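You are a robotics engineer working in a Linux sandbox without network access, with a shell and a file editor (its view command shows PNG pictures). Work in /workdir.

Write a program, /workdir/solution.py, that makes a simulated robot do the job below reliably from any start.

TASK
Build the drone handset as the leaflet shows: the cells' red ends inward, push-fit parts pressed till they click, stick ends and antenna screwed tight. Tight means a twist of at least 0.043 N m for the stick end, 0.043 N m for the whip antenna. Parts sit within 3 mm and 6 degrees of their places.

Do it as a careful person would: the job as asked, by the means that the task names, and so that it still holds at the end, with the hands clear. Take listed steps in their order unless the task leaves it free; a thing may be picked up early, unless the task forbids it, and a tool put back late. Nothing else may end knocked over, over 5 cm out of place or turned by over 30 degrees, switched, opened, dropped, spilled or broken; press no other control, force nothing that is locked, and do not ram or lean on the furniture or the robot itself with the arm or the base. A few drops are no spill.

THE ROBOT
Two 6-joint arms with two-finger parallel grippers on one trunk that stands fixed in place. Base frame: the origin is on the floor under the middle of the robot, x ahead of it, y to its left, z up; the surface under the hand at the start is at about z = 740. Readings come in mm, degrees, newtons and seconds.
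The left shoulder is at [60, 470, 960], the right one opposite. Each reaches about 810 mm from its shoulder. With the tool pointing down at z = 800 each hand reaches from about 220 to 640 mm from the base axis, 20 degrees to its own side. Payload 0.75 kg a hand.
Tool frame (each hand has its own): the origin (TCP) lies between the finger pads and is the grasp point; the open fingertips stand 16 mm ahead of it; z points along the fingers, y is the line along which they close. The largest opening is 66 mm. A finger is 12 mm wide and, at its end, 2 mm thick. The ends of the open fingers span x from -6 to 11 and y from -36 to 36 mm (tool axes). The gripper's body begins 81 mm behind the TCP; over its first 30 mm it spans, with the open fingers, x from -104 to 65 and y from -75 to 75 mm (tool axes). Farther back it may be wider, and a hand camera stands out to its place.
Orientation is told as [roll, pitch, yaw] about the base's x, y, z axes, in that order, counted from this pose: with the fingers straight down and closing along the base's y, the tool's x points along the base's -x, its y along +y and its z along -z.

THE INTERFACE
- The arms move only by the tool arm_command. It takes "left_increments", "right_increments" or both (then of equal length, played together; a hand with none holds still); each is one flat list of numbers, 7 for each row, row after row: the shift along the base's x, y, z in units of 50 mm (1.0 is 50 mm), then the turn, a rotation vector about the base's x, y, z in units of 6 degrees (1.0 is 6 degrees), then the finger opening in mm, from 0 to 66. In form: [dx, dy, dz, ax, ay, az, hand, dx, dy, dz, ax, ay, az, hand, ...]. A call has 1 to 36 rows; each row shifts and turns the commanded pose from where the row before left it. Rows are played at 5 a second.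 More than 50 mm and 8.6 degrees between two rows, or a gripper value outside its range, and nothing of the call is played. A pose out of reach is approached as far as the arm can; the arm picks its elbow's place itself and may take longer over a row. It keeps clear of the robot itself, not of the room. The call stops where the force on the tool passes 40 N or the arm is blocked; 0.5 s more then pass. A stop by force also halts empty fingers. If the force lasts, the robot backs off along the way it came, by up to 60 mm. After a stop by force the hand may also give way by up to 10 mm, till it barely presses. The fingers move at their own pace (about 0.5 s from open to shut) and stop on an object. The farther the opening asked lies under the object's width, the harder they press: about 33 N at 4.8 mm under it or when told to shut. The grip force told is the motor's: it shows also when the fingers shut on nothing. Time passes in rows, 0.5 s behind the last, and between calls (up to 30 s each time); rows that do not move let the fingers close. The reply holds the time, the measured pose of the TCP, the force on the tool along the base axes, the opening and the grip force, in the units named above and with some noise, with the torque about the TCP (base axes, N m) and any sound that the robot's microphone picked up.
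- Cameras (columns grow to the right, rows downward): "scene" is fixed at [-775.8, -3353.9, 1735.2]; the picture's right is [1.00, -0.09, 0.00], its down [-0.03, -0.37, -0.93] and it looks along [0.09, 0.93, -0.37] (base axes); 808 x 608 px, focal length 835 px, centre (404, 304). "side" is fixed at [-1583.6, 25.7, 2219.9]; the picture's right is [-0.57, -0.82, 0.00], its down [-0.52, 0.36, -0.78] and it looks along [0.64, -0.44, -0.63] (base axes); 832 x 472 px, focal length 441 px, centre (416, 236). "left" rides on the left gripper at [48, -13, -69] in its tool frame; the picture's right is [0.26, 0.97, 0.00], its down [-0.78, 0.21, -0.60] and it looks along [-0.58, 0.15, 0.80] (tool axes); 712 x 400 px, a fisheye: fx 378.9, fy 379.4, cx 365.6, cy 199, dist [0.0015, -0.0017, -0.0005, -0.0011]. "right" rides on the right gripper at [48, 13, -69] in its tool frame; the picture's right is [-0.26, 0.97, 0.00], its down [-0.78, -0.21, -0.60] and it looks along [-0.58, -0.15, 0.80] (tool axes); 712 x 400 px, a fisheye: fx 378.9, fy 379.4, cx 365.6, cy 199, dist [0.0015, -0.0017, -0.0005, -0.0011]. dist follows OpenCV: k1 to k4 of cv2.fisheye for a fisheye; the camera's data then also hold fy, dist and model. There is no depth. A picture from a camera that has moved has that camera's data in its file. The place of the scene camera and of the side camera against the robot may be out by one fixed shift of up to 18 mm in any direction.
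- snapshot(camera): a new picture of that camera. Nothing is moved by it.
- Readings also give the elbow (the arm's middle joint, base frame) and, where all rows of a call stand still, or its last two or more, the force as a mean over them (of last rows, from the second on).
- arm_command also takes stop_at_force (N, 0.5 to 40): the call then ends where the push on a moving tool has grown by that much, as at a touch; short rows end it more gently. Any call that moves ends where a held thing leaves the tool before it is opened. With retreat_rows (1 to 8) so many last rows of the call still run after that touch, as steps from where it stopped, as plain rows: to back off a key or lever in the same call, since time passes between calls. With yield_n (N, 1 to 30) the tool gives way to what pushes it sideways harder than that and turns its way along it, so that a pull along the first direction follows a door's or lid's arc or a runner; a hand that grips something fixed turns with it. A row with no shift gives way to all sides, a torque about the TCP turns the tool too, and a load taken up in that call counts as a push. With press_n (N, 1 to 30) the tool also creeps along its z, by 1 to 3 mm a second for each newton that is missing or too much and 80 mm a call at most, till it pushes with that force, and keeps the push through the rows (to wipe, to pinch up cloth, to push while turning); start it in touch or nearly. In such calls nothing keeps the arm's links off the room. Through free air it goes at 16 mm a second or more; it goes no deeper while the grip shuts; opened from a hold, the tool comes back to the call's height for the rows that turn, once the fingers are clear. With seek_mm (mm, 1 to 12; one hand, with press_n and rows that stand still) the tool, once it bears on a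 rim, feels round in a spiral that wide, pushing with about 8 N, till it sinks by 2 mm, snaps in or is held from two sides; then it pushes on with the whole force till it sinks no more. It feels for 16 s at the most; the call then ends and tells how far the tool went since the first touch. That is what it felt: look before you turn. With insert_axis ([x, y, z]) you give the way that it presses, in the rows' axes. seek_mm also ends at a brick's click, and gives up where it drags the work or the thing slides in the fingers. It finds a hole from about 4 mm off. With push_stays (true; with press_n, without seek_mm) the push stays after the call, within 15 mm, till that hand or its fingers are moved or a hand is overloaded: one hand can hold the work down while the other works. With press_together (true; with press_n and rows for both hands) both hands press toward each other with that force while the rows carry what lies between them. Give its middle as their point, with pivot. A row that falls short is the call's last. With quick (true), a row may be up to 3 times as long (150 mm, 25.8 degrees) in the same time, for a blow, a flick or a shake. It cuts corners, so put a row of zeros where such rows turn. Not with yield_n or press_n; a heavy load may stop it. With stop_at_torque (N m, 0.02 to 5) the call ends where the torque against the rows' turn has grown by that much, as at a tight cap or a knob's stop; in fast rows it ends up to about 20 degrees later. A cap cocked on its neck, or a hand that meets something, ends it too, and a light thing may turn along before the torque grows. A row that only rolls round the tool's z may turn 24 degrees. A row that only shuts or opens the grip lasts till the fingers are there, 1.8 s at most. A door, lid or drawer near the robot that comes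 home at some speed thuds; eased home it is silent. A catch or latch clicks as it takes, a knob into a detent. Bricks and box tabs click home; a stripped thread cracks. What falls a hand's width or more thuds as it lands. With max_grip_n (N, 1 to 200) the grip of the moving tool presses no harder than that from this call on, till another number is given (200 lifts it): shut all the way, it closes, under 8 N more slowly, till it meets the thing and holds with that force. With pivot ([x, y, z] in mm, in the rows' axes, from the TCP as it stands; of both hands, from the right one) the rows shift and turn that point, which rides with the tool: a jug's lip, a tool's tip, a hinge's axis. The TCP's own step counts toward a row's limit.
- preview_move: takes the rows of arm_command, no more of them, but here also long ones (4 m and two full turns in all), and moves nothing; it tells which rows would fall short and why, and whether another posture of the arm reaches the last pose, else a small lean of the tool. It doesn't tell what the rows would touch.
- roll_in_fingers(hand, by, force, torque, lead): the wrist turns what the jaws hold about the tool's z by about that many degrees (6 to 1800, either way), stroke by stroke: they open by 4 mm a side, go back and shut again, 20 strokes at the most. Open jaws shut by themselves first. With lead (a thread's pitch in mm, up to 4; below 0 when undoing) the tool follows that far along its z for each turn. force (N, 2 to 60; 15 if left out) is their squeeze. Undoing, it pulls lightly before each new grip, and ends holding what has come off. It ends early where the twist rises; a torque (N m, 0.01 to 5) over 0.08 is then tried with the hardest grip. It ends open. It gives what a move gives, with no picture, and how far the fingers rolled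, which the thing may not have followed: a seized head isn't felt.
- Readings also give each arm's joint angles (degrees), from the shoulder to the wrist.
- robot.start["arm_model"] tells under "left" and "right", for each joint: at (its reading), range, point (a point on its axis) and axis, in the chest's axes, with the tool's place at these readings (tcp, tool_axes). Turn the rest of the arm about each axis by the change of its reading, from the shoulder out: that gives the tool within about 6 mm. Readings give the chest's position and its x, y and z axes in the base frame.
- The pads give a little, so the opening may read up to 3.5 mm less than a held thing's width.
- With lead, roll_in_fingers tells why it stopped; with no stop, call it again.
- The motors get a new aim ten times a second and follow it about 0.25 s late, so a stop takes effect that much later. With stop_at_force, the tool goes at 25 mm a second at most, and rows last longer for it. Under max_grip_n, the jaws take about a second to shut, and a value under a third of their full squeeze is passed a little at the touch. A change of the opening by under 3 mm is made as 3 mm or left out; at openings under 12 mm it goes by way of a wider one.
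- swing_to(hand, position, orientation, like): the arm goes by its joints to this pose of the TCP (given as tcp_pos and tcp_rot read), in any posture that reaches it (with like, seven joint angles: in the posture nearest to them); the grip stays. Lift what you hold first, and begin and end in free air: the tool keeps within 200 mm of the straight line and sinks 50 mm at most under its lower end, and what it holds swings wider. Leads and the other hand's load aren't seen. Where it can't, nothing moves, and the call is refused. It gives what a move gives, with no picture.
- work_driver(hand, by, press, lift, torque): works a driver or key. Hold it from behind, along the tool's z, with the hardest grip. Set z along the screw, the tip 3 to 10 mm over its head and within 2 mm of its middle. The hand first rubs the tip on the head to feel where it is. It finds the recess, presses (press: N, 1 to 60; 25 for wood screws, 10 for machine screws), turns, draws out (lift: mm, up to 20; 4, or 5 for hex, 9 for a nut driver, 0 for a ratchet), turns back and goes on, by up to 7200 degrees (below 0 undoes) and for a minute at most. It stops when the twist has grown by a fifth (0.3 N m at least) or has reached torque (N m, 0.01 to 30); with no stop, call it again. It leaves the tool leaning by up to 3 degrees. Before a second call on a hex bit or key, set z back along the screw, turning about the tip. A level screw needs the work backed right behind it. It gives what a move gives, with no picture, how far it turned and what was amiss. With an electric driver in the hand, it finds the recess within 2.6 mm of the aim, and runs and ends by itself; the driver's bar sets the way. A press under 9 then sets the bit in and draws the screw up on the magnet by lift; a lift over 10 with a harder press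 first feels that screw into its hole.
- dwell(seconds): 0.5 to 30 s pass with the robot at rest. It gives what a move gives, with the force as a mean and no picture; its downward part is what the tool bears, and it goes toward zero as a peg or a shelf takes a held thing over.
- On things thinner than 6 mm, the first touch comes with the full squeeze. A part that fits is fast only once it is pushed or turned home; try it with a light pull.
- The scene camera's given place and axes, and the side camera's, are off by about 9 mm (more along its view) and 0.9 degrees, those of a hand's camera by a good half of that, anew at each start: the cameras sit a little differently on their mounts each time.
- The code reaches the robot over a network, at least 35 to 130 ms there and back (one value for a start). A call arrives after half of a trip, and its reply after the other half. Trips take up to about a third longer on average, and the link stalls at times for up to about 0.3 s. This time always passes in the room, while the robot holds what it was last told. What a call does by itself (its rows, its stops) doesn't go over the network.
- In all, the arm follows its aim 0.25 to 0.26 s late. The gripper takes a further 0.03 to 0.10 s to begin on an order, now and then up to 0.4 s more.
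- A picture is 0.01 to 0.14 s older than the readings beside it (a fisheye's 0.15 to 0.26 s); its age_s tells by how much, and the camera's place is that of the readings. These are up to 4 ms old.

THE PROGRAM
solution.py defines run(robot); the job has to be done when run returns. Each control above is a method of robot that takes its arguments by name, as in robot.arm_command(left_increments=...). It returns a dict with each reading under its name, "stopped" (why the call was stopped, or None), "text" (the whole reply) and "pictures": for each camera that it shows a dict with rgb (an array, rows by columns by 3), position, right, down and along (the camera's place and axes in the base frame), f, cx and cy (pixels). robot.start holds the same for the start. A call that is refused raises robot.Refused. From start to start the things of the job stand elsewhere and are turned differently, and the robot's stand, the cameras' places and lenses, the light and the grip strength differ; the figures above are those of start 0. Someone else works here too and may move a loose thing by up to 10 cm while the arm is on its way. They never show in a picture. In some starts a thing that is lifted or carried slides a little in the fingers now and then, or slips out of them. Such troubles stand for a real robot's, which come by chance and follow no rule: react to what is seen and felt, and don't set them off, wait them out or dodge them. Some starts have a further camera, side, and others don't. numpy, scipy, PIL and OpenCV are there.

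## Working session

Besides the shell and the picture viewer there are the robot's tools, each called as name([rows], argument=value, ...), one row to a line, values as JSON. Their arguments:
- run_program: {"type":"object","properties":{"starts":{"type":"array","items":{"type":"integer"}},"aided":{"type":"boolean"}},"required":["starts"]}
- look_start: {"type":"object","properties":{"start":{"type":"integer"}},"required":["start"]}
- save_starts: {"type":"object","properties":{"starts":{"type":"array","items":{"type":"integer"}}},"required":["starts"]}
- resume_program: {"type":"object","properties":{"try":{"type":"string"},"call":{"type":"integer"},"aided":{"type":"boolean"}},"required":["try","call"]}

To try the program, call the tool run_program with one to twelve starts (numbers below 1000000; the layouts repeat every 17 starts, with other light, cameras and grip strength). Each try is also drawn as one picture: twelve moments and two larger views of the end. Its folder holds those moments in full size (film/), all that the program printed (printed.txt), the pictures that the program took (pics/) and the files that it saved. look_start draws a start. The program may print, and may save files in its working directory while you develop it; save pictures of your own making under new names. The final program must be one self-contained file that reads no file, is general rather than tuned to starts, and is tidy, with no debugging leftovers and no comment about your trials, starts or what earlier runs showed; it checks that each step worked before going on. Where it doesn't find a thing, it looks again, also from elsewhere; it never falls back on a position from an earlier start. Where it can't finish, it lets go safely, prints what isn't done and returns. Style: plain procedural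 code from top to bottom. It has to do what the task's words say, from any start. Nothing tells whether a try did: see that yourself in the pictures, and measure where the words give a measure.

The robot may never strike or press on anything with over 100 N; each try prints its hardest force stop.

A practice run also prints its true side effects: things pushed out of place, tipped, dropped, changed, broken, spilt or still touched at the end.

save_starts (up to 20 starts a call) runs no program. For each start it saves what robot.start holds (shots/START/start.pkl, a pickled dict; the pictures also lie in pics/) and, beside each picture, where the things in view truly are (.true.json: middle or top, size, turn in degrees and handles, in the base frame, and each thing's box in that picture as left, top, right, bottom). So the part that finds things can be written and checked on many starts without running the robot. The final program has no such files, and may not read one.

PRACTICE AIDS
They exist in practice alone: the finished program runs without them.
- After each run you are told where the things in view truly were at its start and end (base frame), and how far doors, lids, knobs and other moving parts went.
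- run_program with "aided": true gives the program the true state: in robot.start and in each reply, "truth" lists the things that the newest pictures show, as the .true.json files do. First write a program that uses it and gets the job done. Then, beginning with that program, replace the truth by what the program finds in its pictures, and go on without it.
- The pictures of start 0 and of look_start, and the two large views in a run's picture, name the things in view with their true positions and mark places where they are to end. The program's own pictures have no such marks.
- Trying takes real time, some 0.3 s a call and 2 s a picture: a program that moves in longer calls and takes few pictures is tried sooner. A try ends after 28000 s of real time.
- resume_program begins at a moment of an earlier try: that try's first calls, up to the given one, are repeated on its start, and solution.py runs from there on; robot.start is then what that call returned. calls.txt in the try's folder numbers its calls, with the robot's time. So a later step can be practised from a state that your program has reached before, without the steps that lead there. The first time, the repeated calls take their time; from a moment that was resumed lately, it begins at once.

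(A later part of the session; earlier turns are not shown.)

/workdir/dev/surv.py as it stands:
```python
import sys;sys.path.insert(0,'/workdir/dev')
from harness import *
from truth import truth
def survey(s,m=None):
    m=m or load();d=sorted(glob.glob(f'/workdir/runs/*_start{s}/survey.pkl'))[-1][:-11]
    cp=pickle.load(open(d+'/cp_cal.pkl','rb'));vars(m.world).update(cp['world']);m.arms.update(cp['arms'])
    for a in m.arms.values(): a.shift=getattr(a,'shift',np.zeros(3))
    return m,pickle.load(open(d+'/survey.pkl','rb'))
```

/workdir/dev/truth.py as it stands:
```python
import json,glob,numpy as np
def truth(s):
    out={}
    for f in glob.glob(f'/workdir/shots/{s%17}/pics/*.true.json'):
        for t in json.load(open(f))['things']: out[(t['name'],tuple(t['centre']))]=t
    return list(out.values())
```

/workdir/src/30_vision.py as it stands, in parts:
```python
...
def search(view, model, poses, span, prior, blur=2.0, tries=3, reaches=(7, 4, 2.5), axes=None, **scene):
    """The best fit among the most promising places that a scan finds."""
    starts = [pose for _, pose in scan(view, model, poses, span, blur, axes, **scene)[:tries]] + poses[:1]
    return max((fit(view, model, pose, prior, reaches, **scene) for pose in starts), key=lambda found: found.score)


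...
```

```bash
cd /workdir && cat src/82_fit.py src/85_shell.py src/90_main.py; cat dev/harness.py; cat go; cat dev/ed.py; cat dev/cp.py
```

```text
# ---------------------------------------------------------------- fitting

def handset_solids():
    fitted = [part for part in world.parts if part.seat is not None]
    return SOLIDS["back shell"] + [solid for part in fitted for solid in moved(SOLIDS[part.kind], part.seat)]


def sight_handset(view, spans=(5, 18)):
    """Takes the pose of the handset from a view of the left hand, searching wider and wider; gives the fit or None."""
    arm, camera, model = arms["left"], camera_pose(view), make_model(handset_solids(), 2)
    hidden = ~view.free
    if arm.holding:
        hidden = hidden | silhouette(SOLIDS[arm.holding.kind], inv(arm.mount) @ arm.holding.in_hand, 3)
    for span in spans:
        turns = sorted(np.arange(-(span // 5), span // 5 + 1) * 3, key=abs)[:25]
        found = search(view, model, [inv(camera) @ world.shell @ frame(rotation=yaw * Z) for yaw in turns], span,
                       spread((0.7, 0.7, 2), (4, 4, 1.5)), 3 + span / 40, 1 + span // 8, (10, 6, 4, 2.5), hidden=hidden)
        debug("handset", None, span, found.score, found.length, untwist(inv(world.shell) @ camera @ found.in_camera))
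        if found.score > (0.3 if span == spans[-1] else 0.4) and found.length > 100:
            world.shell = camera @ found.in_camera
            return found
    return None


def locate_handset():
    """Looks at the handset from above, if need be from farther off and from other sides, and takes its pose anew."""
    target = world.shell[:3, 3] + 10 * Z
    for nearest, swing, spans in ((230, 0, (18,)), (330, 0, (60,)), (330, 35, (120,)), (330, -35, (120,))):
        poses = [looking("left", target, distance, heading(target - shoulder("left")) + swing, 62 - less)
                 for less in (0, 12) for distance in range(nearest, 420, 20)]
        for pose in [pose for pose in poses if reachable("left", pose, 3)][:1]:
            travel("left", pose, None if arms["left"].holding else OPEN)
            if sight_handset(take_view("left"), spans):
                world.shell = frame((*world.shell[:2, 3], world.table), heading(world.shell[:, 0]) * Z)
                return
    raise Trouble("the handset was not found")


def look_at_work():
    """Takes the poses of the handset and of the part in the left hand from one picture; tells whether it could."""
    arm, view = arms["left"], take_view("left")
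    part, before = arm.holding, arm.holding.in_hand
    if part.kind != "front shell" and not sight_handset(view):
        return False
    others = moved(handset_solids(), inv(tool_pose("left") @ part.in_hand) @ world.shell)
    found = fit_held(view, part, spread((0.3, 0.3, 1), (0.8, 0.3, 0.3), part.in_hand), others=others)
    debug("work", part, view, found, untwist(part.in_hand @ inv(before)))
    return True


def misfit(goal):
    """The pose of the held part, as rotation vector and shift, against its goal in the back shell."""
    return untwist(inv(world.shell @ goal) @ tool_pose("left") @ arms["left"].holding.in_hand)


def line_up(seat, goal):
    """Brings the held part over its seat, turned as it has to be; gives the force that a free descent reads."""
    part = arms["left"].holding
    tallest = max(solid.starts[:, 2].max() for solid in handset_solids())
    hover = goal @ frame(seat.hover * Z)
    high = goal @ frame(max(seat.hover + 10, tallest + 6 - goal[2, 3]) * Z)
    for _ in range(3):
        travel("left", world.shell @ high @ inv(part.in_hand))
        if look_at_work():
            break
        locate_handset()
    else:
        raise Trouble("the handset was not recognised")
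    if not reachable("left", world.shell @ goal @ inv(part.in_hand)):
        raise Trouble("the place of the %s is out of reach" % part.kind)
    if norm(misfit(high)[3:5]) > 4:
        move("left", world.shell @ high @ inv(part.in_hand), speed=8, pause=0)
    move("left", world.shell @ hover @ inv(part.in_hand), speed=8)
    free_force = arms["left"].force[2]
    size = norm(MODELS[part.kind].points[:, :2], axis=1).max() if KINDS[part.kind].symmetry else 1
    look_at_work()
    for _ in range(3):
        error = misfit(hover)
        debug("hover", None, error)
        if abs(error[2]) < max(0.25, np.degrees(0.25 / size)) and norm(error[:2]) < 1.5:
            break
        move("left", world.shell @ hover @ inv(part.in_hand), speed=8)
    return free_force


def toward(goal, offset=(0, 0)):
    """The level shift that would bring the held part this far beside its goal."""
    return (world.shell @ goal)[:3, :3] @ np.r_[offset - misfit(goal)[3:5], 0]


def enter(seat, goal, free_force):
    """Lowers the held part into its seat; each time it lands on the rim it is lifted, shifted and lowered again."""
    arm, clicks, landings = arms["left"], world.clicks, []
    part = arm.holding
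    for _ in range(5):
        error = misfit(goal)
        if error[5] < seat.rim + 4.5 and norm(error[3:5]) < 1.5:
            break
        nudge("left", toward(goal) - np.clip(error[5] - seat.rim - 3, -2, 4) * Z, part.in_hand[:3, 3])
    for _ in range(40):
        error, point = misfit(goal), part.in_hand[:3, 3]
        gap, load = error[5] - seat.rim, arm.force[2] - free_force
        debug("enter", None, error, round(gap, 1), round(load, 1), len(landings))
        if gap < -min(2.2, 0.5 * seat.rim) or world.clicks > clicks or (landings and gap < min(min(landings), 1.5) - 2.2):
            return True
        if len(landings) > 14:
            break
        if load > (2 if gap < 2 else 4):
            landings.append(gap)
            if len(landings) == 3 and min(landings) > 2 and part.kind != "front shell":
                sight = apply(part.in_hand, KINDS[part.kind].middle) - arm.mount[:3, 3]
                part.in_hand = shifted(part.in_hand, sight * min(landings) / sight[2])
                landings = [0.0] * 3
                debug("slid", None, gap)
            look_at_work()
            offset = circle(137.5 * len(landings))[0] * np.clip(0.2 * (len(landings) - 2), 0, 1.6)
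            went = hop("left", 0.8 * toward(goal, offset) + np.clip((load - 4) / 3, -1, 2.5) * Z, 0, point, 2)
        elif gap > 1 and not landings:
            went = hop("left", 0.8 * toward(goal) - (gap + 1) * Z, 0, point, 0.5 * (gap > 2))
        else:
            went = hop("left", -1.6 * Z, 0, point, 0)
        if not went:
            break
    return False


def screw_tight(seat, goal):
    arm = arms["left"]
    width, hard = arm.gap, 0
    axis = joints_for("left", world.shell @ goal @ frame((KINDS[seat.kind].tip + 15) * Z, TOOL_DOWN))
    anchor("left", joints_for("left", shifted(tool_pose("left"), -2 * Z)))
    roll("left", 135)
    grips = [8] * 11 + [12, 16, 22, 33]
    k = 0
    while k < len(grips):
        move("left", gap=width + 12, max_grip_n=grips[k])
        anchor("left", np.r_[axis[:5], arm.aim[5]])
        roll("left", -135)
        back, where = arm.twist, misfit(goal)[3:]
        debug("screwview", None)
        move("left", gap=0, pause=7)
        twists = []
        for to in np.linspace(-135, 135, 8)[1:]:
            roll("left", to)
            twists.append(arm.twist)
        debug("stroke", None, k, grips[k], where, back, twists, float(np.median(twists)), arm.gap)
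        if np.median(twists) > 0.165 and k < 11:
            hard += 1
            k = 10 if hard == 2 else k
        k += 1
    move("left", gap=width + 12, max_grip_n=200)
    roll("left", 0)


def fit_part(part, seat):
    """Takes a part, puts it into its seat and drives it home."""
    if part.kind == "front shell":
        plan = plan_fitting(part, seat)
        travel("left", world.shell @ plan.goal @ frame(seat.hover * Z + 5 * Z) @ plan.grip, OPEN)
        if not sight_handset(take_view("left")):
            locate_handset()
    plan = pick(part, lambda part: plan_fitting(part, seat))
    debug("checkpoint", None, "held", plan)
    insert(seat, plan)


def insert(seat, plan):
    part, clicks = arms["left"].holding, world.clicks
    if not any(enter(seat, plan.goal, line_up(seat, plan.goal)) for _ in range(2)):
        raise Trouble("the %s did not go into its place" % part.kind)
    press("left", (6, 13, 19, 23) if seat.joint == "clicks" else (6,), 6, clicks if seat.joint == "clicks" else np.inf)
    debug("home", None, world.clicks - clicks, misfit(plan.goal))
    if seat.joint == "screws":
        screw_tight(seat, plan.goal)
    let_go("left", plan.release)
    part.seat = plan.goal
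    move("left", gap=OPEN)
    view = take_view("left")
    sight_handset(view)
    found = fit(view, MODELS[part.kind], inv(camera_pose(view)) @ world.shell @ part.seat, spread(2, (0.5, 0.5, 3)), (7, 4, 2.5))
    debug("done", part, view, found, untwist(inv(world.shell @ part.seat) @ camera_pose(view) @ found.in_camera))


# ---------------------------------------------------------------- bringing the back shell within reach

def shell_way(shift):
    """Poses of the back shell along a straight shift over the table."""
    return [shifted(world.shell, share * shift) for share in np.linspace(0, 1, int(norm(shift) / 15) + 2)]


def in_the_way(shift):
    """The parts that the back shell, or the fingers that draw it, would meet on this shift."""
    if norm(shift) < 1:
        return []
    frames = inv(np.array(shell_way(shift)))
    return [part for part in world.parts
            if (np.abs(placed(frames @ part.pose, some_points(part.kind))[..., :2]) < [102, 77]).all(2).any()]


def plan_shell():
    """The shift of the back shell that brings all seats under the left hand and leaves least to clear away."""
    outline_points = np.array([(x, y, 0) for x in range(-95, 96, 10) for y in range(-72, 73, 12)], float)
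    choices = []
    for shift in np.array(list(itertools.product(range(-150, 31, 10), range(-20, 301, 10), [0]))):
        place = world.shell[:3, 3] + shift
        distance = norm((place - shoulder("left"))[:2])
        if 380 < distance < 490 and place[0] > 365:
            cost = max(0, distance - 445) + 0.3 * max(0, 250 - place[1]) + 0.1 * norm(shift) + 20 * (norm(shift) > 0)
            cost += sum(130 if part.kind == "front shell" else 60 for part in in_the_way(shift))
            cost += 1000 * (headroom(world.clutter, np.array(shell_way(shift)[1:]), outline_points).min() < -6)
            choices.append((cost, shift))
    return min(choices, key=lambda choice: choice[0])[1]


def draw_shell(shift):
    """Takes the back shell by its wall and slides it over the table."""
    maps = room(height_map())
    grips = [frame((x, y, 24), yaw * Z) @ frame(rotation=TOOL_DOWN) @ frame(rotation=tilt * Y) @ frame(-4 * X)
             for x, y, yaws in ((-90.45, 0, (90, -90)), (90.45, 0, (90, -90)), (0, -68.65, (0, 180)))
             for yaw in yaws for tilt in (0, -15, -30)]
    costs = [reach_cost("left", np.array([standoff(world.shell @ grip), world.shell @ grip, shifted(world.shell @ grip, shift)])).sum()
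             + 0.5 * angle(grip[:3, 2], -Z) - 10 * unit(shift) @ unit(world.shell[:3, :3] @ grip[:3, 3])
             + 100 * (headroom(maps[1], (world.shell @ grip)[None], finger_points(18))[0] < 0) for grip in grips]
    grip = grips[np.argmin(costs)]
    travel("left", standoff(world.shell @ grip), 18)
    move("left", standoff(world.shell @ grip, 14), speed=15)
    settle("left", standoff(world.shell @ grip, 14), (1.5, 3))
    move("left", world.shell @ grip, speed=8)
    move("left", gap=0, pause=3)
    held = inv(tool_pose("left")) @ world.shell
    move("left", *[pose @ inv(held) for pose in shell_way(shift)[1:]], speed=17)
    world.shell = tool_pose("left") @ held
    move("left", gap=18, pause=2)
    move("left", lifted("left", tool_pose("left"), 35), speed=15, pause=0)


def bring_shell():
    """Clears the way for the back shell and draws it to where the left hand reaches all of it."""
    shift = plan_shell()
    if norm(shift) > 0:
        world.reserved = shell_way(shift)
        for part in in_the_way(shift):
            attempt(carry, part)
        world.reserved = []
        locate_handset()
        draw_shell(shift)
    locate_handset()


# ---------------------------------------------------------------- the job

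def take_stock(views):
    find_parts(views)
    map_clutter(views)


def search_table():
    """Looks over the whole table again, from other places than before."""
    world.rounds += 1
    shift = (0, 25, -25, 12, -12)[world.rounds % 5]
    take_stock(look_round("right", shift) + look_round("left", shift))


def free_hands():
    """Sets down whatever the hands still hold, and lifts them."""
    for hand, arm in arms.items():
        if arm.holding and arm.gap > 2:
            move(hand, lifted(hand, tool_pose(hand), 30), speed=12)
            put_down(hand)
        if arm.holding:
            arm.holding.pose, arm.holding = tool_pose(hand) @ arm.holding.in_hand, None


def recover(part):
    """Forgets where a part was taken to be, and looks for it."""
    free_hands()
    world.parts = [other for other in world.parts if other is not part]
    wanted = missing(part.kind)
    take_stock(look_about(middle_of(part)))
    if missing(part.kind) == wanted:
        search_table()


def attempt(step, part, *more):
    """Does a step with a part; tells whether it worked, and finds the part anew if not."""
    try:
        step(part, *more)
        return True
    except Trouble as trouble:
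        print("Trying again:", trouble)
        debug("TROUBLE", None, trouble)
        world.failures.append(world.goal)
        recover(part)
        return False


def loose(kind=None):
    return [part for part in world.parts if part.seat is None and kind in (None, part.kind)]


def unstack():
    """Moves the parts that lie on other things to the bare table, and looks at what was under them."""
    for _ in range(8):
        resting = [part for part in loose() if not part.flat and not upright(part) and plan_carrying(part)]
        if not resting:
            return
        part = max(resting, key=lambda part: middle_of(part)[2])
        place = middle_of(part)
        if attempt(carry, part) and any(map(missing, KINDS)):
            take_stock(look_about(place))


def fill(seat):
    """Gets a part of the right kind ready and fits it into this seat."""
    for _ in range(6):
        plans = [(plan_fitting(part, seat), part) for part in loose(seat.kind)]
        ready = [(plan.cost, part) for plan, part in plans if plan]
        if ready:
            if attempt(fit_part, min(ready, key=lambda entry: entry[0])[1], seat):
                return
            continue
        plans = [(plan_carrying(part), part) for part in loose(seat.kind)]
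        movable = [(plan.cost, part) for plan, part in plans if plan]
        if movable:
            attempt(carry, min(movable, key=lambda entry: entry[0])[1])
        else:
            search_table()
    raise Trouble("the %s could not be fitted" % seat.kind)


def get_ready():
    """Calibrates the arms and finds everything on the table."""
    for hand in HANDS:
        find_mount(hand)
    for shift in (0, 25, -25):
        views = look_round("right", shift) + look_round("left", shift)
        sighting = find_shell(views)
        if sighting:
            break
    else:
        raise Trouble("the back shell was not found")
    sightings = [sighting]
    adjust(sightings)
    for hand in HANDS:
        calibrate(hand, sightings)
    debug("views", None, views)
    take_stock(views)
import os;os.environ["OMP_NUM_THREADS"]="1";os.environ["OPENBLAS_NUM_THREADS"]="1"
import sys,glob,pickle,time,types,traceback,re
import numpy as np,cv2
cv2.setNumThreads(1)
np.set_printoptions(precision=2,suppress=True,linewidth=200)
def source(): return ''.join(open(f).read() for f in sorted(glob.glob('/workdir/src/*.py')))
def load(text=None):
    m=types.ModuleType('main');sys.modules['main']=m;exec(compile(text or source(),'main.py','exec'),m.__dict__);return m
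class Spy:
    def __init__(s,robot,n=0):
        s.robot=robot;s.start=robot.start;s.Refused=robot.Refused;s.n=n;s.f=open('trace.txt','w',buffering=1);s.truth={};s.spent={};s.log=[];s.cap=4200;s.t0=time.time();s.note(robot.start);s.last=robot.start
    def note(s,r):
        if r.get('truth'): s.truth=r['truth']
    def say(s,*a): print(f'[{s.n}]',*a,file=s.f)
    def __getattr__(s,name):
        def call(**kw):
            if time.time()-s.t0>s.cap: raise RuntimeError('time cap')
            t=time.time();r=getattr(s.robot,name)(**kw);s.spent[name]=s.spent.get(name,0)+time.time()-t;s.n+=1;s.note(r)
            if name=='snapshot': s.rgb=r['pictures'][kw['camera']]['rgb'];return r
            s.log.append((s.n,name,kw,{k:v for k,v in r.items() if k not in('pictures','truth')}))
            s.last=r;h=kw.get('hand') or ('right' if 'right_increments' in kw else 'left')
            extra=[l for l in r['text'].split('\n') if not re.match(r'(time|left_|right_|chest|left joints|right joints)',l)]
            rows=len(kw.get(h+'_increments',[]))//7
            s.say(' ',name[:4],h[0],rows,{k:v for k,v in kw.items() if 'incr' not in k and k!='hand'} or '',r[h+'_tcp_pos'],r[h+'_tcp_rot'],'F',r.get(h+'_mean force',r[h+'_ft_force']),'g',r[h+'_finger_gap'],r[h+'_grip_force'],'t',r['time'],r['stopped'] or '',' / '.join(extra))
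            return r
        return call
def overlay(m,view,model,pose,name,label='',crop=True,im=None,**scene):
    e=m.outline(view,model,pose,**scene);s=2
    if im is None: im=cv2.resize((255*np.clip(view.image[...,::-1],0,1)**.8).astype(np.uint8),None,fx=s,fy=s,interpolation=cv2.INTER_CUBIC)
    if len(e.points):
        u=(m.project(m.apply(pose,e.points))+.5)*s-.5
        for p,n in zip(u,e.across):
            t=np.array([n[1],-n[0]])*.7;cv2.line(im,tuple(((p-t)*16).astype(int)),tuple(((p+t)*16).astype(int)),(255,0,255),1,cv2.LINE_AA,4)
    if name is None: return im
    im=im[::-1,::-1].copy();cv2.putText(im,label,(5,20),0,.7,(0,255,255),2);cv2.imwrite(name,im,[1,88])
def pack(v):
    d=dict(vars(v));d.pop('hues',None);d['image']=(np.clip(v.image,0,1.59)*160).round().astype(np.uint8);return d
def unpack(m,d):
    v=m.Record(**d);v.image=d['image'].astype(np.float32)/160;v.hues=m.hues(cv2.GaussianBlur(v.image,(0,0),.8));return v
def instrument(m,spy,keep=True):
    os.makedirs('views',exist_ok=True);take=m.take_view
    def take_view(hand):
        v=take(hand);v.n=spy.n
        if keep: pickle.dump(dict(view=pack(v),arms=m.arms,table=m.world.table,shell=getattr(m.world,'shell',None),truth=spy.truth),open(f'views/{spy.n:04d}.pkl','wb'))
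        return v
    m.take_view=take_view
def checkpoint(m,spy,name):
    w={k:v for k,v in vars(m.world).items() if k not in('robot','reading')}
    pickle.dump(dict(n=spy.n,world=w,arms=m.arms),open(f'cp_{name}.pkl','wb'));spy.say('CHECKPOINT',name)
def restore(m,robot,path):
    d=pickle.load(open(path,'rb'));spy=Spy(robot,d['n']);vars(m.world).update(d['world']);m.arms.update(d['arms']);m.world.robot=spy;vars(m.world).setdefault('clicks',0);m.note(robot.start)
    for a in m.arms.values(): a.holding=getattr(a,'holding',None)
    for k,v in dict(clutter=None,parts=[],reserved=[],rounds=0,clicks=0,failures=[],goal=None).items(): vars(m.world).setdefault(k,v)
    return spy
def extra(m,spy,path):
    m.m=m;m.spy=spy;m.overlay=overlay;m.truth_of=truth_of;exec(compile(open(path).read(),path,'exec'),m.__dict__)
def plot(grid,name,w=370,h=240):
    rows=[]
    for row in grid:
        ims=[]
        for x,Ys in row:
            im=np.full((h,w,3),255,np.uint8);Ys=np.array(Ys,float).reshape(len(x),-1);lo,hi=Ys.min(),Ys.max()+1e-9;x=np.array(x,float)
            for y,c in zip(Ys.T,((0,0,220),(0,160,0),(220,0,0),(0,0,0))):
                p=np.c_[40+(x-x.min())/np.ptp(x)*(w-50),h-15-(y-lo)/(hi-lo)*(h-25)].astype(np.int32);cv2.polylines(im,[p],False,c,1,cv2.LINE_AA)
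                for q in p: cv2.circle(im,tuple(q),2,c,-1)
            for t,p in ((f'{hi:.2f}',(0,12)),(f'{lo:.2f}',(0,h-15)),(f'{x.min():.2f}',(40,h-2)),(f'{x.max():.2f}',(w-45,h-2))): cv2.putText(im,t,p,0,.4,(0,0,0))
            ims.append(im)
        rows.append(np.hstack(ims))
    cv2.imwrite(name,np.vstack(rows))
def debugging(m,spy):
    os.makedirs('dbg',exist_ok=True)
    def fmt(a): return np.round(a,1) if isinstance(a,np.ndarray) else round(a,2) if isinstance(a,float) else a
    def debug(tag,part,*a):
        if part is not None:
            view,found,*a=a;im=None
            if a and isinstance(a[0],tuple):
                (model,shell,hidden),*a=a;im=overlay(m,view,model,shell.in_camera,None,hidden=hidden);a=[shell.score,*a]
            overlay(m,view,m.MODELS[part.kind],found.in_camera,f'dbg/{spy.n:04d}_{tag}.jpg',f'{spy.n} {part.kind} {found.score:.2f}',im=im);a=[part.kind,found.score,*a]
        if tag=='views': pickle.dump([pack(v) for v in a[0]],open('survey.pkl','wb'));checkpoint(m,spy,'cal');return
        if tag=='screwview':
            m.take_view('left');spy.say('# screwtrue',truth_of(m,spy,m.arms['left'].holding));return
        if tag=='stroke': a=[*a,spy.last['left_grip_force']]
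        if tag=='checkpoint': m.world.plan=a[1];checkpoint(m,spy,f'{a[0]}{sum(p.seat is not None for p in m.world.parts)}');return
        if tag in('work','hand','close','done'): a=[*a,'TRUE',truth_of(m,spy,part)]
        spy.say('#',tag,*map(fmt,a))
    m.debug=debug
def truth_of(m,spy,part):
    T=[t for t in (spy.truth or []) if t['name'].endswith(part.kind) and 'centre' in t]
    h=[h for h,a in m.arms.items() if a.holding is part];c=(m.tool_pose(h[0])@part.in_hand)[:3,3] if h else part.pose[:3,3]
    if not T: return ''
    t=min(T,key=lambda t:np.linalg.norm(np.array(t['centre'])-c));return ' '.join(str(int(v)) for v in (*t['centre'][:2],t['foot_top_z'][0],t['yaw'],t['tilt']))
def drive(robot,resume=None,upto=19,hook=None,skip=True):
    """resume: 'NNN_startS/name' of a checkpoint"""
    m=load();t0=time.time()
    if resume:
        run,name=resume.split('/');spy=restore(m,robot,f'/workdir/runs/{run}/cp_{name}.pkl')
    else: spy=Spy(robot);name='';m.begin(spy)
    instrument(m,spy);debugging(m,spy)
    if hook: hook(m,spy)
    try:
        if not name: m.get_ready()
        if name=='cal': m.take_stock([unpack(m,d) for d in pickle.load(open(f'/workdir/runs/{run}/survey.pkl','rb'))[:27]])
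        if name:
            for h in m.HANDS: m.anchor(h)
        if name in('','cal'):
            spy.say('# parts',[(p.kind,round(float(p.merit),2),p.flat) for p in m.world.parts if p.merit<.5 or not p.flat],'missing',[k for k in m.KINDS if m.missing(k)]);checkpoint(m,spy,'stock')
        if name in('','cal','stock'): m.unstack();m.bring_shell();checkpoint(m,spy,'shell')
        first=sum(p.seat is not None for p in m.world.parts)
        for k in (range(first,upto) if isinstance(upto,int) else upto):
            spy.say('# SEAT',k,m.SEATS[k].kind,'real',round(time.time()-t0))
            try:
                if name.startswith('held') and m.arms['left'].holding: m.insert(m.SEATS[k],m.world.plan)
                else: m.fill(m.SEATS[k])
            except m.Trouble as e:
                if not skip: raise
                spy.say('# SKIPPED',e);print('SKIPPED',e)
            checkpoint(m,spy,f'done{k}')
        if hasattr(m,'finish') and upto==19: m.finish()
    except Exception as e:
        spy.say('# END',repr(e));spy.say(traceback.format_exc()[-900:]);print('END',repr(e))
    pickle.dump(spy.log,open('log.pkl','wb'))
    print({k:round(v) for k,v in spy.spent.items()},'calls',spy.n,'sim',spy.last['time'],'real',round(time.time()-t0),'fitted',sum(p.seat is not None for p in m.world.parts))
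#!/bin/bash
# usage: go [resume] [upto]
r=None; [ -n "$1" ] && [ "$1" != "-" ] && r="'$1'"
cat > /workdir/solution.py <<F
import sys;sys.path.insert(0,'/workdir/dev')
from harness import *
def run(robot): drive(robot,$r,${2:-19})
F
[ "$r" != None ] && grep -h "CHECKPOINT ${1#*/}\$" /workdir/runs/${1%/*}/trace.txt | tail -1
cd /workdir && python3 -c "
import sys;sys.path.insert(0,'dev')
from harness import *
load()" && python3 -m pyflakes --version >/dev/null 2>&1
true
def sub(f,a,b,n=1):
    f='/workdir/src/'+f;s=open(f).read();assert a in s,(f,a);assert n==0 or s.count(a)==n,(f,a,s.count(a));open(f,'w').write(s.replace(a,b))
def between(f,a,b,new):
    f='/workdir/src/'+f;s=open(f).read();i=s.index(a);j=s.index(b,i) if b else len(s);open(f,'w').write(s[:i]+new+s[j:])
import sys;sys.path.insert(0,'/workdir/dev')
from harness import *
m=load();globals().update({k:v for k,v in vars(m).items() if not k.startswith('__')})
def cp(name):
    run,name=name.split('/');d=pickle.load(open(f'/workdir/runs/{run}/cp_{name}.pkl','rb'));vars(world).update(d['world']);arms.update(d['arms'])
    vars(world).setdefault('failures',[])
def get(run,n):
    d=pickle.load(open(f'runs/{run}/views/{n:04d}.pkl','rb'));arms.update(d['arms']);world.table=d['table'];world.shell=d['shell'];return unpack(m,d['view']),d
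```

```bash
cd /workdir && ls runs/*/cp_stock.pkl runs/*/survey.pkl 2>/dev/null | tr '\n' ' '; echo; cat dev/plans.py; ls dev; ls shots | head -30; df -h /workdir | tail -1; cat tr ts mont; grep -h "leaves\|left the\|slipp" runs/0[34]*/trace.txt | cut -c1-260 | head
```

```text
runs/009_start3/survey.pkl runs/009_start7/survey.pkl runs/012_start1/survey.pkl runs/012_start2/survey.pkl runs/012_start3/survey.pkl runs/012_start4/survey.pkl runs/012_start7/survey.pkl runs/023_start1/survey.pkl runs/023_start16/survey.pkl runs/023_start2/survey.pkl runs/023_start5/survey.pkl runs/023_start7/survey.pkl runs/023_start8/survey.pkl runs/027_start2/cp_stock.pkl runs/027_start2/survey.pkl runs/027_start7/cp_stock.pkl runs/027_start7/survey.pkl runs/040_start0/cp_stock.pkl runs/040_start0/survey.pkl runs/040_start1/cp_stock.pkl runs/040_start1/survey.pkl runs/040_start2/cp_stock.pkl runs/040_start2/survey.pkl runs/040_start3/cp_stock.pkl runs/040_start3/survey.pkl runs/040_start4/cp_stock.pkl runs/040_start4/survey.pkl runs/040_start5/cp_stock.pkl runs/040_start5/survey.pkl 
import sys;sys.path.insert(0,'/workdir/dev')
from surv import *
def setup(s):
    m,S=survey(s);V=[unpack(m,d) for d in S[:27]];m.world.parts=pickle.load(open(f'/tmp/parts{s}.pkl','rb'));m.world.reserved=[]
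    for p in m.world.parts: p.seat=None;p.places=[]
    for a in m.arms.values(): a.holding=None
    m.map_clutter(V);return m
def desc(m,p,plan):
    g=p.pose@plan.grip;return f"{plan.hand[0]} c{plan.cost:.0f} tilt{m.angle(g[:3,2],-m.Z):.0f} camup{g[2,0]:.1f} lean{g[2,1]:.1f} w{plan.width:.0f} play{plan.play}"
if __name__=='__main__':
  for s in map(int,sys.argv[1:]):
    m=setup(s);m.world.shell=m.frame((440,250,m.world.table),-90*m.Z);print('START',s)
    m.world.parts=[p for p in m.world.parts if np.abs(p.pose[:2,3]-(440,250)).max()>(170 if 'shell' in p.kind else 110)]
    for p in list(m.world.parts):
        seat=[x for x in m.SEATS if x.kind==p.kind][0];out=f'{p.kind} {p.pose[:2,3].round()}: ';t=time.time();keep=p.pose,p.flat
        for k in range(4):
            f=m.plan_fitting(p,seat)
            if f: out+=f'FIT c{f.cost:.0f} play{f.play} rel{f.release}';break
            c=m.plan_carrying(p)
            if not c: out+='STUCK';break
            out+=desc(m,p,c)+f' -> {c.place[:2,3].round()}{"U" if c.place[2,2]>.9 else "L"} | ';p.pose=c.place;p.flat=True;p.places.append(m.middle_of(p))
        print(out,f'{time.time()-t:.1f}s');p.pose,p.flat=keep
__pycache__
base.py
bias.py
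cal0.pkl
cal0.py
cone.py
cp.py
crops.py
det.py
ed.py
enter1.py
enter2.py
enter3.py
fing.pkl
fing0.py
fing1.py
fitmodel.py
front1.py
front2.py
harness.py
inhand.py
joint.py
kin0.pkl
kin2.py
kin3.pkl
kin3.py
kin5.pkl
kin8.pkl
lead.py
mech.py
parts0.py
plans.py
resp.py
screw1.py
screw2.py
screw3.py
screw4.py
sfm.pkl
sfm.py
shellfit.pkl
shellfit2.pkl
show.py
stiff.py
surv.py
truth.py
tune.py
vis.py
0
1
10
11
12
13
14
15
16
2
3
4
5
6
7
8
9
/dev/vda        252G   12G   70G  14% /
#!/bin/bash
# usage: tr RUN [from] [to]
f=$(ls -d /workdir/runs/$1* | head -1)/trace.txt
awk -v a=${2:-0} -v b=${3:-99999} '{n=$1; gsub(/[\[\]]/,"",n); if (n+0>=a && n+0<=b) print}' $f | sed -e 's/ arm_//' -e 's/stops so far: [0-9]*, the hardest at [0-9]* N//' -e 's/, /,/g' -e 's/  */ /g' | cut -c1-${W:-230}
#!/bin/bash
# summary of a trace
W=400 ./tr "$@" | grep -E "#|CHECK|click|crack|thud|stopped|roll" | grep -vE "# (enter|hover) |CHECKPOINT (held|done)" | sed -E -e "s/ [lr] [0-9]+ .* t [0-9.]+ / >> /" -e 's/\[ /[/g' -e 's/(\.) / /g' -e 's/-0 /0 /g' | cut -c1-${C:-170}
#!/usr/bin/env python3
# mont RUN cols scale n n n ...  (crop around the middle with C=1)
import sys,glob,cv2,numpy as np,os
run,cols,sc=sys.argv[1],int(sys.argv[2]),float(sys.argv[3]);ims=[]
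for n in sys.argv[4:]:
    r=run
    if ':' in n: r,n=n.split(':')
    im=cv2.imread(sorted(glob.glob(f'/workdir/runs/{r}*/dbg/{int(n):04d}_*'))[0])
    if os.environ.get('C'):
        w,h=map(int,os.environ['C'].split('x'));lab=im[:28,:w].copy();y=min(800-h,500-h//2);im=im[y:y+h,690-w//2:690+w//2].copy();im[:28]=lab
    ims.append(cv2.resize(im,None,fx=sc,fy=sc,interpolation=cv2.INTER_AREA))
while len(ims)%cols: ims.append(ims[0]*0)
cv2.imwrite('/tmp/m.jpg',np.vstack([np.hstack(ims[k:k+cols]) for k in range(0,len(ims),cols)]),[1,90])
[565]   arm_ r 10  [453.5, -58.1, 798.4] [-0.6, -15.8, -11.6] F [2.0, 4.0, -0.1] g 0.0 23.1 t 918.3 stopped in row 6 (right hand): the held thing left the tool; the commanded pose is now the measured one stopped in row 6 (right hand): the held thing left the t
[256]   arm_ l 2 {'stop_at_torque': 0.05} [434.5, 89.2, 816.1] [-0.3, 4.0, 53.0] F [-1.6, 0.4, 1.4] g 0.0 0.0 t 423.0 stopped in row 2 (left hand): the held thing left the tool; the commanded pose is now the measured one stopped in row 2 (left hand): the held 
[272]   arm_ l 2  [434.1, 93.5, 813.7] [2.1, -3.3, -166.1] F [-3.0, 3.3, -0.4] g 0.0 23.9 t 443.8 stopped in row 2 (left hand): the held thing left the tool; the commanded pose is now the measured one stopped in row 2 (left hand): the held thing left the tool;
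[358]   arm_ l 2  [430.1, 88.3, 805.1] [-3.4, -2.2, -78.4] F [-5.3, 5.1, 0.7] g 0.0 4.9 t 560.0 stopped in row 2 (left hand): the held thing left the tool; the commanded pose is now the measured one stopped in row 2 (left hand): the held thing left the tool; t
[388]   arm_ l 2 {'stop_at_torque': 0.05} [430.0, 80.7, 809.6] [0.5, 4.0, 52.8] F [-0.7, 0.0, -0.1] g 0.0 23.8 t 601.7 stopped in row 2 (left hand): the held thing left the tool; the commanded pose is now the measured one stopped in row 2 (left hand): the held
[400]   arm_ l 2  [426.3, 82.6, 805.8] [-2.0, 3.6, 13.4] F [-1.9, 1.6, 0.1] g 0.0 22.9 t 618.7 stopped in row 2 (left hand): the held thing left the tool; the commanded pose is now the measured one stopped in row 2 (left hand): the held thing left the tool; th
[334]   arm_ l 7  [316.2, 26.3, 795.7] [-2.8, 0.4, -53.6] F [2.21, -3.37, -5.17] g 0.0 25.7 t 567.7 stopped in row 7 (left hand): the held thing left the tool; the commanded pose is now the measured one stopped in row 7 (left hand): the held thing left the too
[1753]   arm_ l 2  [488.2, 153.0, 826.6] [-3.2, -1.0, -92.9] F [2.5, -2.2, -0.2] g 0.0 25.3 t 2769.6 stopped in row 1 (left hand): the held thing left the tool; the commanded pose is now the measured one stopped in row 1 (left hand): the held thing left the to
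[1434]   arm_ l 2  [504.1, 250.4, 825.3] [3.8, -3.2, -156.6] F [3.1, -2.7, -0.1] g 0.0 24.9 t 2384.6 stopped in row 2 (left hand): the held thing left the tool; the commanded pose is now the measured one stopped in row 2 (left hand): the held thing left the to
[520]   arm_ r 3  [475.5, -186.7, 755.7] [0.5, 29.7, 94.5] F [2.66, 4.17, 1.04] g 13.3 33.5 t 931.4 stopped in row 3 (right hand): the held thing left the tool; the commanded pose is now the measured one stopped in row 3 (right hand): the held thing left the t
```

```bash
cd /workdir && grep "held thing left" runs/0{2,3,4}*/trace.txt | grep -v "^runs/03[2-9]" | sed -E 's/stopped in row.*//' | cut -c1-200; echo; cat dev/surv.py; ls /tmp/parts*.pkl; cat dev/det.py | head -40
```

```text
runs/022_start7/trace.txt:[347]   arm_ l 6  [534.0, 140.4, 841.8] [-5.4, -1.7, -1.7] F [-1.6, 0.7, 3.0] g 0.0 21.7 t 521.0 
runs/027_start7/trace.txt:[321]   arm_ r 18  [415.3, -116.3, 798.4] [0.7, -8.3, 99.4] F [0.7, 1.3, 0.6] g 0.0 23.6 t 497.6 
runs/030_start7/trace.txt:[565]   arm_ r 10  [453.5, -58.1, 798.4] [-0.6, -15.8, -11.6] F [2.0, 4.0, -0.1] g 0.0 23.1 t 918.3 
runs/040_start0/trace.txt:[334]   arm_ l 7  [316.2, 26.3, 795.7] [-2.8, 0.4, -53.6] F [2.21, -3.37, -5.17] g 0.0 25.7 t 567.7 
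runs/040_start0/trace.txt:[1753]   arm_ l 2  [488.2, 153.0, 826.6] [-3.2, -1.0, -92.9] F [2.5, -2.2, -0.2] g 0.0 25.3 t 2769.6 
runs/040_start1/trace.txt:[1434]   arm_ l 2  [504.1, 250.4, 825.3] [3.8, -3.2, -156.6] F [3.1, -2.7, -0.1] g 0.0 24.9 t 2384.6 
runs/040_start2/trace.txt:[520]   arm_ r 3  [475.5, -186.7, 755.7] [0.5, 29.7, 94.5] F [2.66, 4.17, 1.04] g 13.3 33.5 t 931.4 
runs/040_start3/trace.txt:[1086]   arm_ l 2  [443.9, 195.6, 810.5] [0.5, 1.5, -55.7] F [-1.1, 1.1, 0.3] g 0.0 26.2 t 1952.1 
runs/040_start3/trace.txt:[1260]   arm_ l 2  [451.9, 287.0, 809.7] [-1.5, 0.9, -161.4] F [1.4, 0.9, 0.9] g 0.0 5.9 t 2210.1 
runs/040_start3/trace.txt:[1268]   arm_ l 2  [444.9, 280.4, 809.4] [1.6, -0.3, 30.3] F [-1.2, -1.6, 1.6] g 0.2 0.3 t 2221.8 
runs/040_start4/trace.txt:[1608]   arm_ l 2  [494.8, 214.3, 822.6] [-0.3, -0.4, 66.1] F [0.1, -0.8, 0.5] g 0.0 0.6 t 2549.0 
runs/040_start5/trace.txt:[325]   arm_ l 10  [395.5, 296.7, 812.9] [0.4, 2.9, -93.3] F [5.81, -3.84, -3.11] g 0.0 25.9 t 557.2 
runs/042_start7/trace.txt:[582]   arm_ l 14  [480.3, 123.4, 845.8] [1.9, -4.7, -92.8] F [5.0, -3.6, -0.2] g 0.0 23.6 t 982.6 

import sys;sys.path.insert(0,'/workdir/dev')
from harness import *
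from truth import truth
def survey(s,m=None):
    m=m or load();d=sorted(glob.glob(f'/workdir/runs/*_start{s}/survey.pkl'))[-1][:-11]
    cp=pickle.load(open(d+'/cp_cal.pkl','rb'));vars(m.world).update(cp['world']);m.arms.update(cp['arms'])
    for a in m.arms.values(): a.shift=getattr(a,'shift',np.zeros(3))
    return m,pickle.load(open(d+'/survey.pkl','rb'))
/tmp/parts1.pkl
/tmp/parts16.pkl
/tmp/parts2.pkl
/tmp/parts5.pkl
/tmp/parts7.pkl
/tmp/parts8.pkl
import sys;sys.path.insert(0,'/workdir/dev')
from surv import *
NAMES={'cooling fan':'fan','round cell':'cell','round speaker':'speaker','stick gimbal':'gimbal','toggle switch':'switch','trim knob':'knob','handset front shell':'front shell','whip antenna':'antenna'}
for s in map(int,sys.argv[1:]):
    m,S=survey(s);V=[unpack(m,d) for d in S[:27]];m.world.parts=[];t=time.time()
    C=m.find_parts(V);T=truth(s);print('START',s,'t',round(time.time()-t),len(C),'missing',[k for k in m.KINDS if m.missing(k)])
    for p in sorted(C,key=lambda p:(p.kind,-p.merit)):
        pts=m.MODELS[p.kind].points;c=m.apply(p.pose,(pts.min(0)+pts.max(0))/2);acc=any(p is q for q in m.world.parts)
        ts=[t for t in T if NAMES.get(t['name'],t['name'])==p.kind and np.linalg.norm(t['centre']-c)<12]
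        if (acc and (p.merit<.6 or not p.flat or (ts and np.linalg.norm(c-ts[0]['centre'])>3))) or (not acc and p.merit>.3 and not ts): print('+' if acc else '-',p.kind,round(p.merit,2),c.round(),'tilt',round(m.angle(p.pose[:3,2],m.Z)),*([(c-ts[0]['centre']).round(1),ts[0]['tilt']] if ts else ['??']),getattr(p,'flat',''))
    pickle.dump(m.world.parts,open(f'/tmp/parts{s}.pkl','wb'))
```

```bash
cd /workdir && python3 - <<'E'
import re,glob,collections
D=collections.defaultdict(list)
for f in sorted(glob.glob('runs/040_start*/trace.txt')):
    kind=None
    for l in open(f):
        m=re.search(r'# SEAT \d+ (.*) real',l)
        if m: kind=m.group(1)
        m=re.search(r'# home (\d+) \[(.*)\]',l)
        if m:
            v=[float(x) for x in m.group(2).split()];D[kind].append(f"{m.group(1)}:{v[5]:.1f}/{(v[3]**2+v[4]**2)**.5:.1f}")
for k,v in D.items(): print(k,' '.join(v))
E
grep -h "# stroke" runs/040_start2/trace.txt | cut -c1-170 | head -16
```

```text
main board 0:0.1/0.2 0:0.3/0.8 0:0.5/0.6 0:0.2/0.7 0:0.5/0.4 0:0.2/0.3
display 1:-0.2/0.9 1:-0.5/1.4 1:-0.6/0.8 1:-0.5/0.8 1:-0.3/1.1 1:-0.5/0.8
radio module 1:-1.0/1.3 1:-1.2/0.6 1:-1.0/1.4 1:-1.5/1.1 1:-1.8/1.8 1:-3.3/3.1
fan 1:-0.1/0.7 1:-0.5/1.2 1:0.0/0.9 1:0.1/0.9 1:-0.3/0.8 1:1.0/0.8
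cell 0:-0.3/0.5 0:-1.0/2.2 0:1.4/0.4 0:0.2/0.3 0:0.5/1.2 0:-0.2/0.6 0:3.6/0.3 0:-1.3/0.7 0:0.3/1.0 0:-0.8/0.6 0:0.8/0.3
switch 1:0.5/0.6 1:0.4/0.2 1:-1.8/0.8 1:-1.1/0.6 1:-0.4/0.1 1:-1.4/0.7 1:-3.1/1.9 1:-1.1/0.7 1:-0.2/0.3 1:-1.5/1.0 1:-1.2/1.1 1:-1.0/0.7 1:-0.8/0.2 1:-0.8/0.6 1:-1.0/0.7 1:-1.0/0.2 1:-1.3/0.5 1:-1.9/0.8 1:1.3/0.4 1:-1.6/0.7 1:0.3/0.6 1:0.1/0.2 1:-1.5/0.8 1:-0.7/0.4
gimbal 0:-0.3/0.4 0:-0.6/1.0 0:-0.6/0.2 0:-0.5/1.1 0:-0.4/0.7 0:-0.2/1.6 0:-0.5/0.6 0:-0.4/0.9 0:-0.3/0.4 0:-0.2/0.5
front shell 0:3.6/1.2 0:3.5/1.7 0:2.6/2.5 0:1.0/2.0 0:3.5/1.0
stick end 0:6.3/3.8 0:2.6/1.7 0:-2.2/1.5 0:0.4/1.5 0:-1.4/1.8 0:2.7/1.3 0:3.3/1.1 0:-2.1/2.3
antenna 0:3.1/2.5 0:-1.2/1.3 0:2.5/1.8 0:2.3/0.4 0:-1.1/1.7
speaker 0:-1.0/0.9 0:-0.2/0.8 0:-0.4/0.7 0:-1.3/0.7 0:1.9/6.1
knob 1:-1.9/1.4 1:-1.0/0.9
[874] # stroke 0 8 [ 1.8  0.8 -1.2] -0.11 [0.11, 0.1, 0.14, 0.05, 0.07, 0.0, 0.04] 0.07 12.4 9.7
[886] # stroke 1 8 [ 0.4  0.  -0.6] -0.03 [0.05, 0.06, 0.13, 0.02, 0.08, 0.04, 0.16] 0.06 12.4 6.8
[898] # stroke 2 8 [0.6 1.4 0.1] -0.06 [0.08, 0.04, 0.12, 0.13, 0.07, 0.03, 0.01] 0.07 12.4 7.0
[910] # stroke 3 8 [0.6 1.1 0.6] -0.07 [0.04, 0.09, 0.0, 0.05, 0.07, 0.03, 0.12] 0.05 12.4 8.3
[922] # stroke 4 8 [0.8 1.1 0.8] -0.1 [0.11, 0.09, 0.13, 0.04, 0.04, 0.07, 0.04] 0.07 12.1 8.6
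[934] # stroke 5 8 [0.3 1.2 1.3] -0.03 [0.03, 0.08, 0.03, 0.09, 0.12, 0.1, 0.06] 0.08 12.1 8.2
[946] # stroke 6 8 [1.5 1.5 1.8] -0.05 [0.12, 0.11, 0.1, 0.13, -0.01, 0.04, 0.05] 0.1 12.1 8.2
[958] # stroke 7 8 [0.7 1.  2. ] -0.11 [0.07, 0.12, 0.1, 0.16, 0.1, 0.14, 0.1] 0.1 12.4 8.6
[970] # stroke 8 8 [0.2 0.3 1.8] 0.0 [0.2, 0.12, 0.14, 0.06, 0.14, 0.12, 0.07] 0.12 12.1 9.1
[982] # stroke 9 8 [1.3 1.2 1.7] -0.15 [0.1, 0.11, 0.1, 0.13, 0.14, 0.16, 0.09] 0.11 12.4 8.9
[994] # stroke 10 8 [0.6 0.6 1.7] -0.06 [0.17, 0.13, 0.11, 0.19, 0.11, 0.15, 0.13] 0.13 12.4 8.0
[1006] # stroke 11 12 [0.6 0.6 1.8] -0.03 [0.14, 0.1, 0.13, 0.18, 0.1, 0.08, 0.15] 0.13 12.1 12.2
[1018] # stroke 12 16 [0.8 0.3 1.6] -0.03 [0.11, 0.17, 0.18, 0.21, 0.16, 0.13, 0.12] 0.16 12.1 14.7
[1030] # stroke 13 22 [0.8 1.7 1.9] -0.11 [0.12, 0.13, 0.15, 0.2, 0.18, 0.14, 0.12] 0.14 11.8 19.4
[1042] # stroke 14 33 [0.7 0.9 1.8] -0.09 [0.23, 0.22, 0.27, 0.23, 0.22, 0.19, 0.24] 0.23 11.5 33.0
[1441] # stroke 0 8 [ 0.7 -2.1 -0.1] -0.04 [0.08, 0.08, 0.12, 0.08, 0.04, 0.08, 0.07] 0.08 10.8 12.0
```

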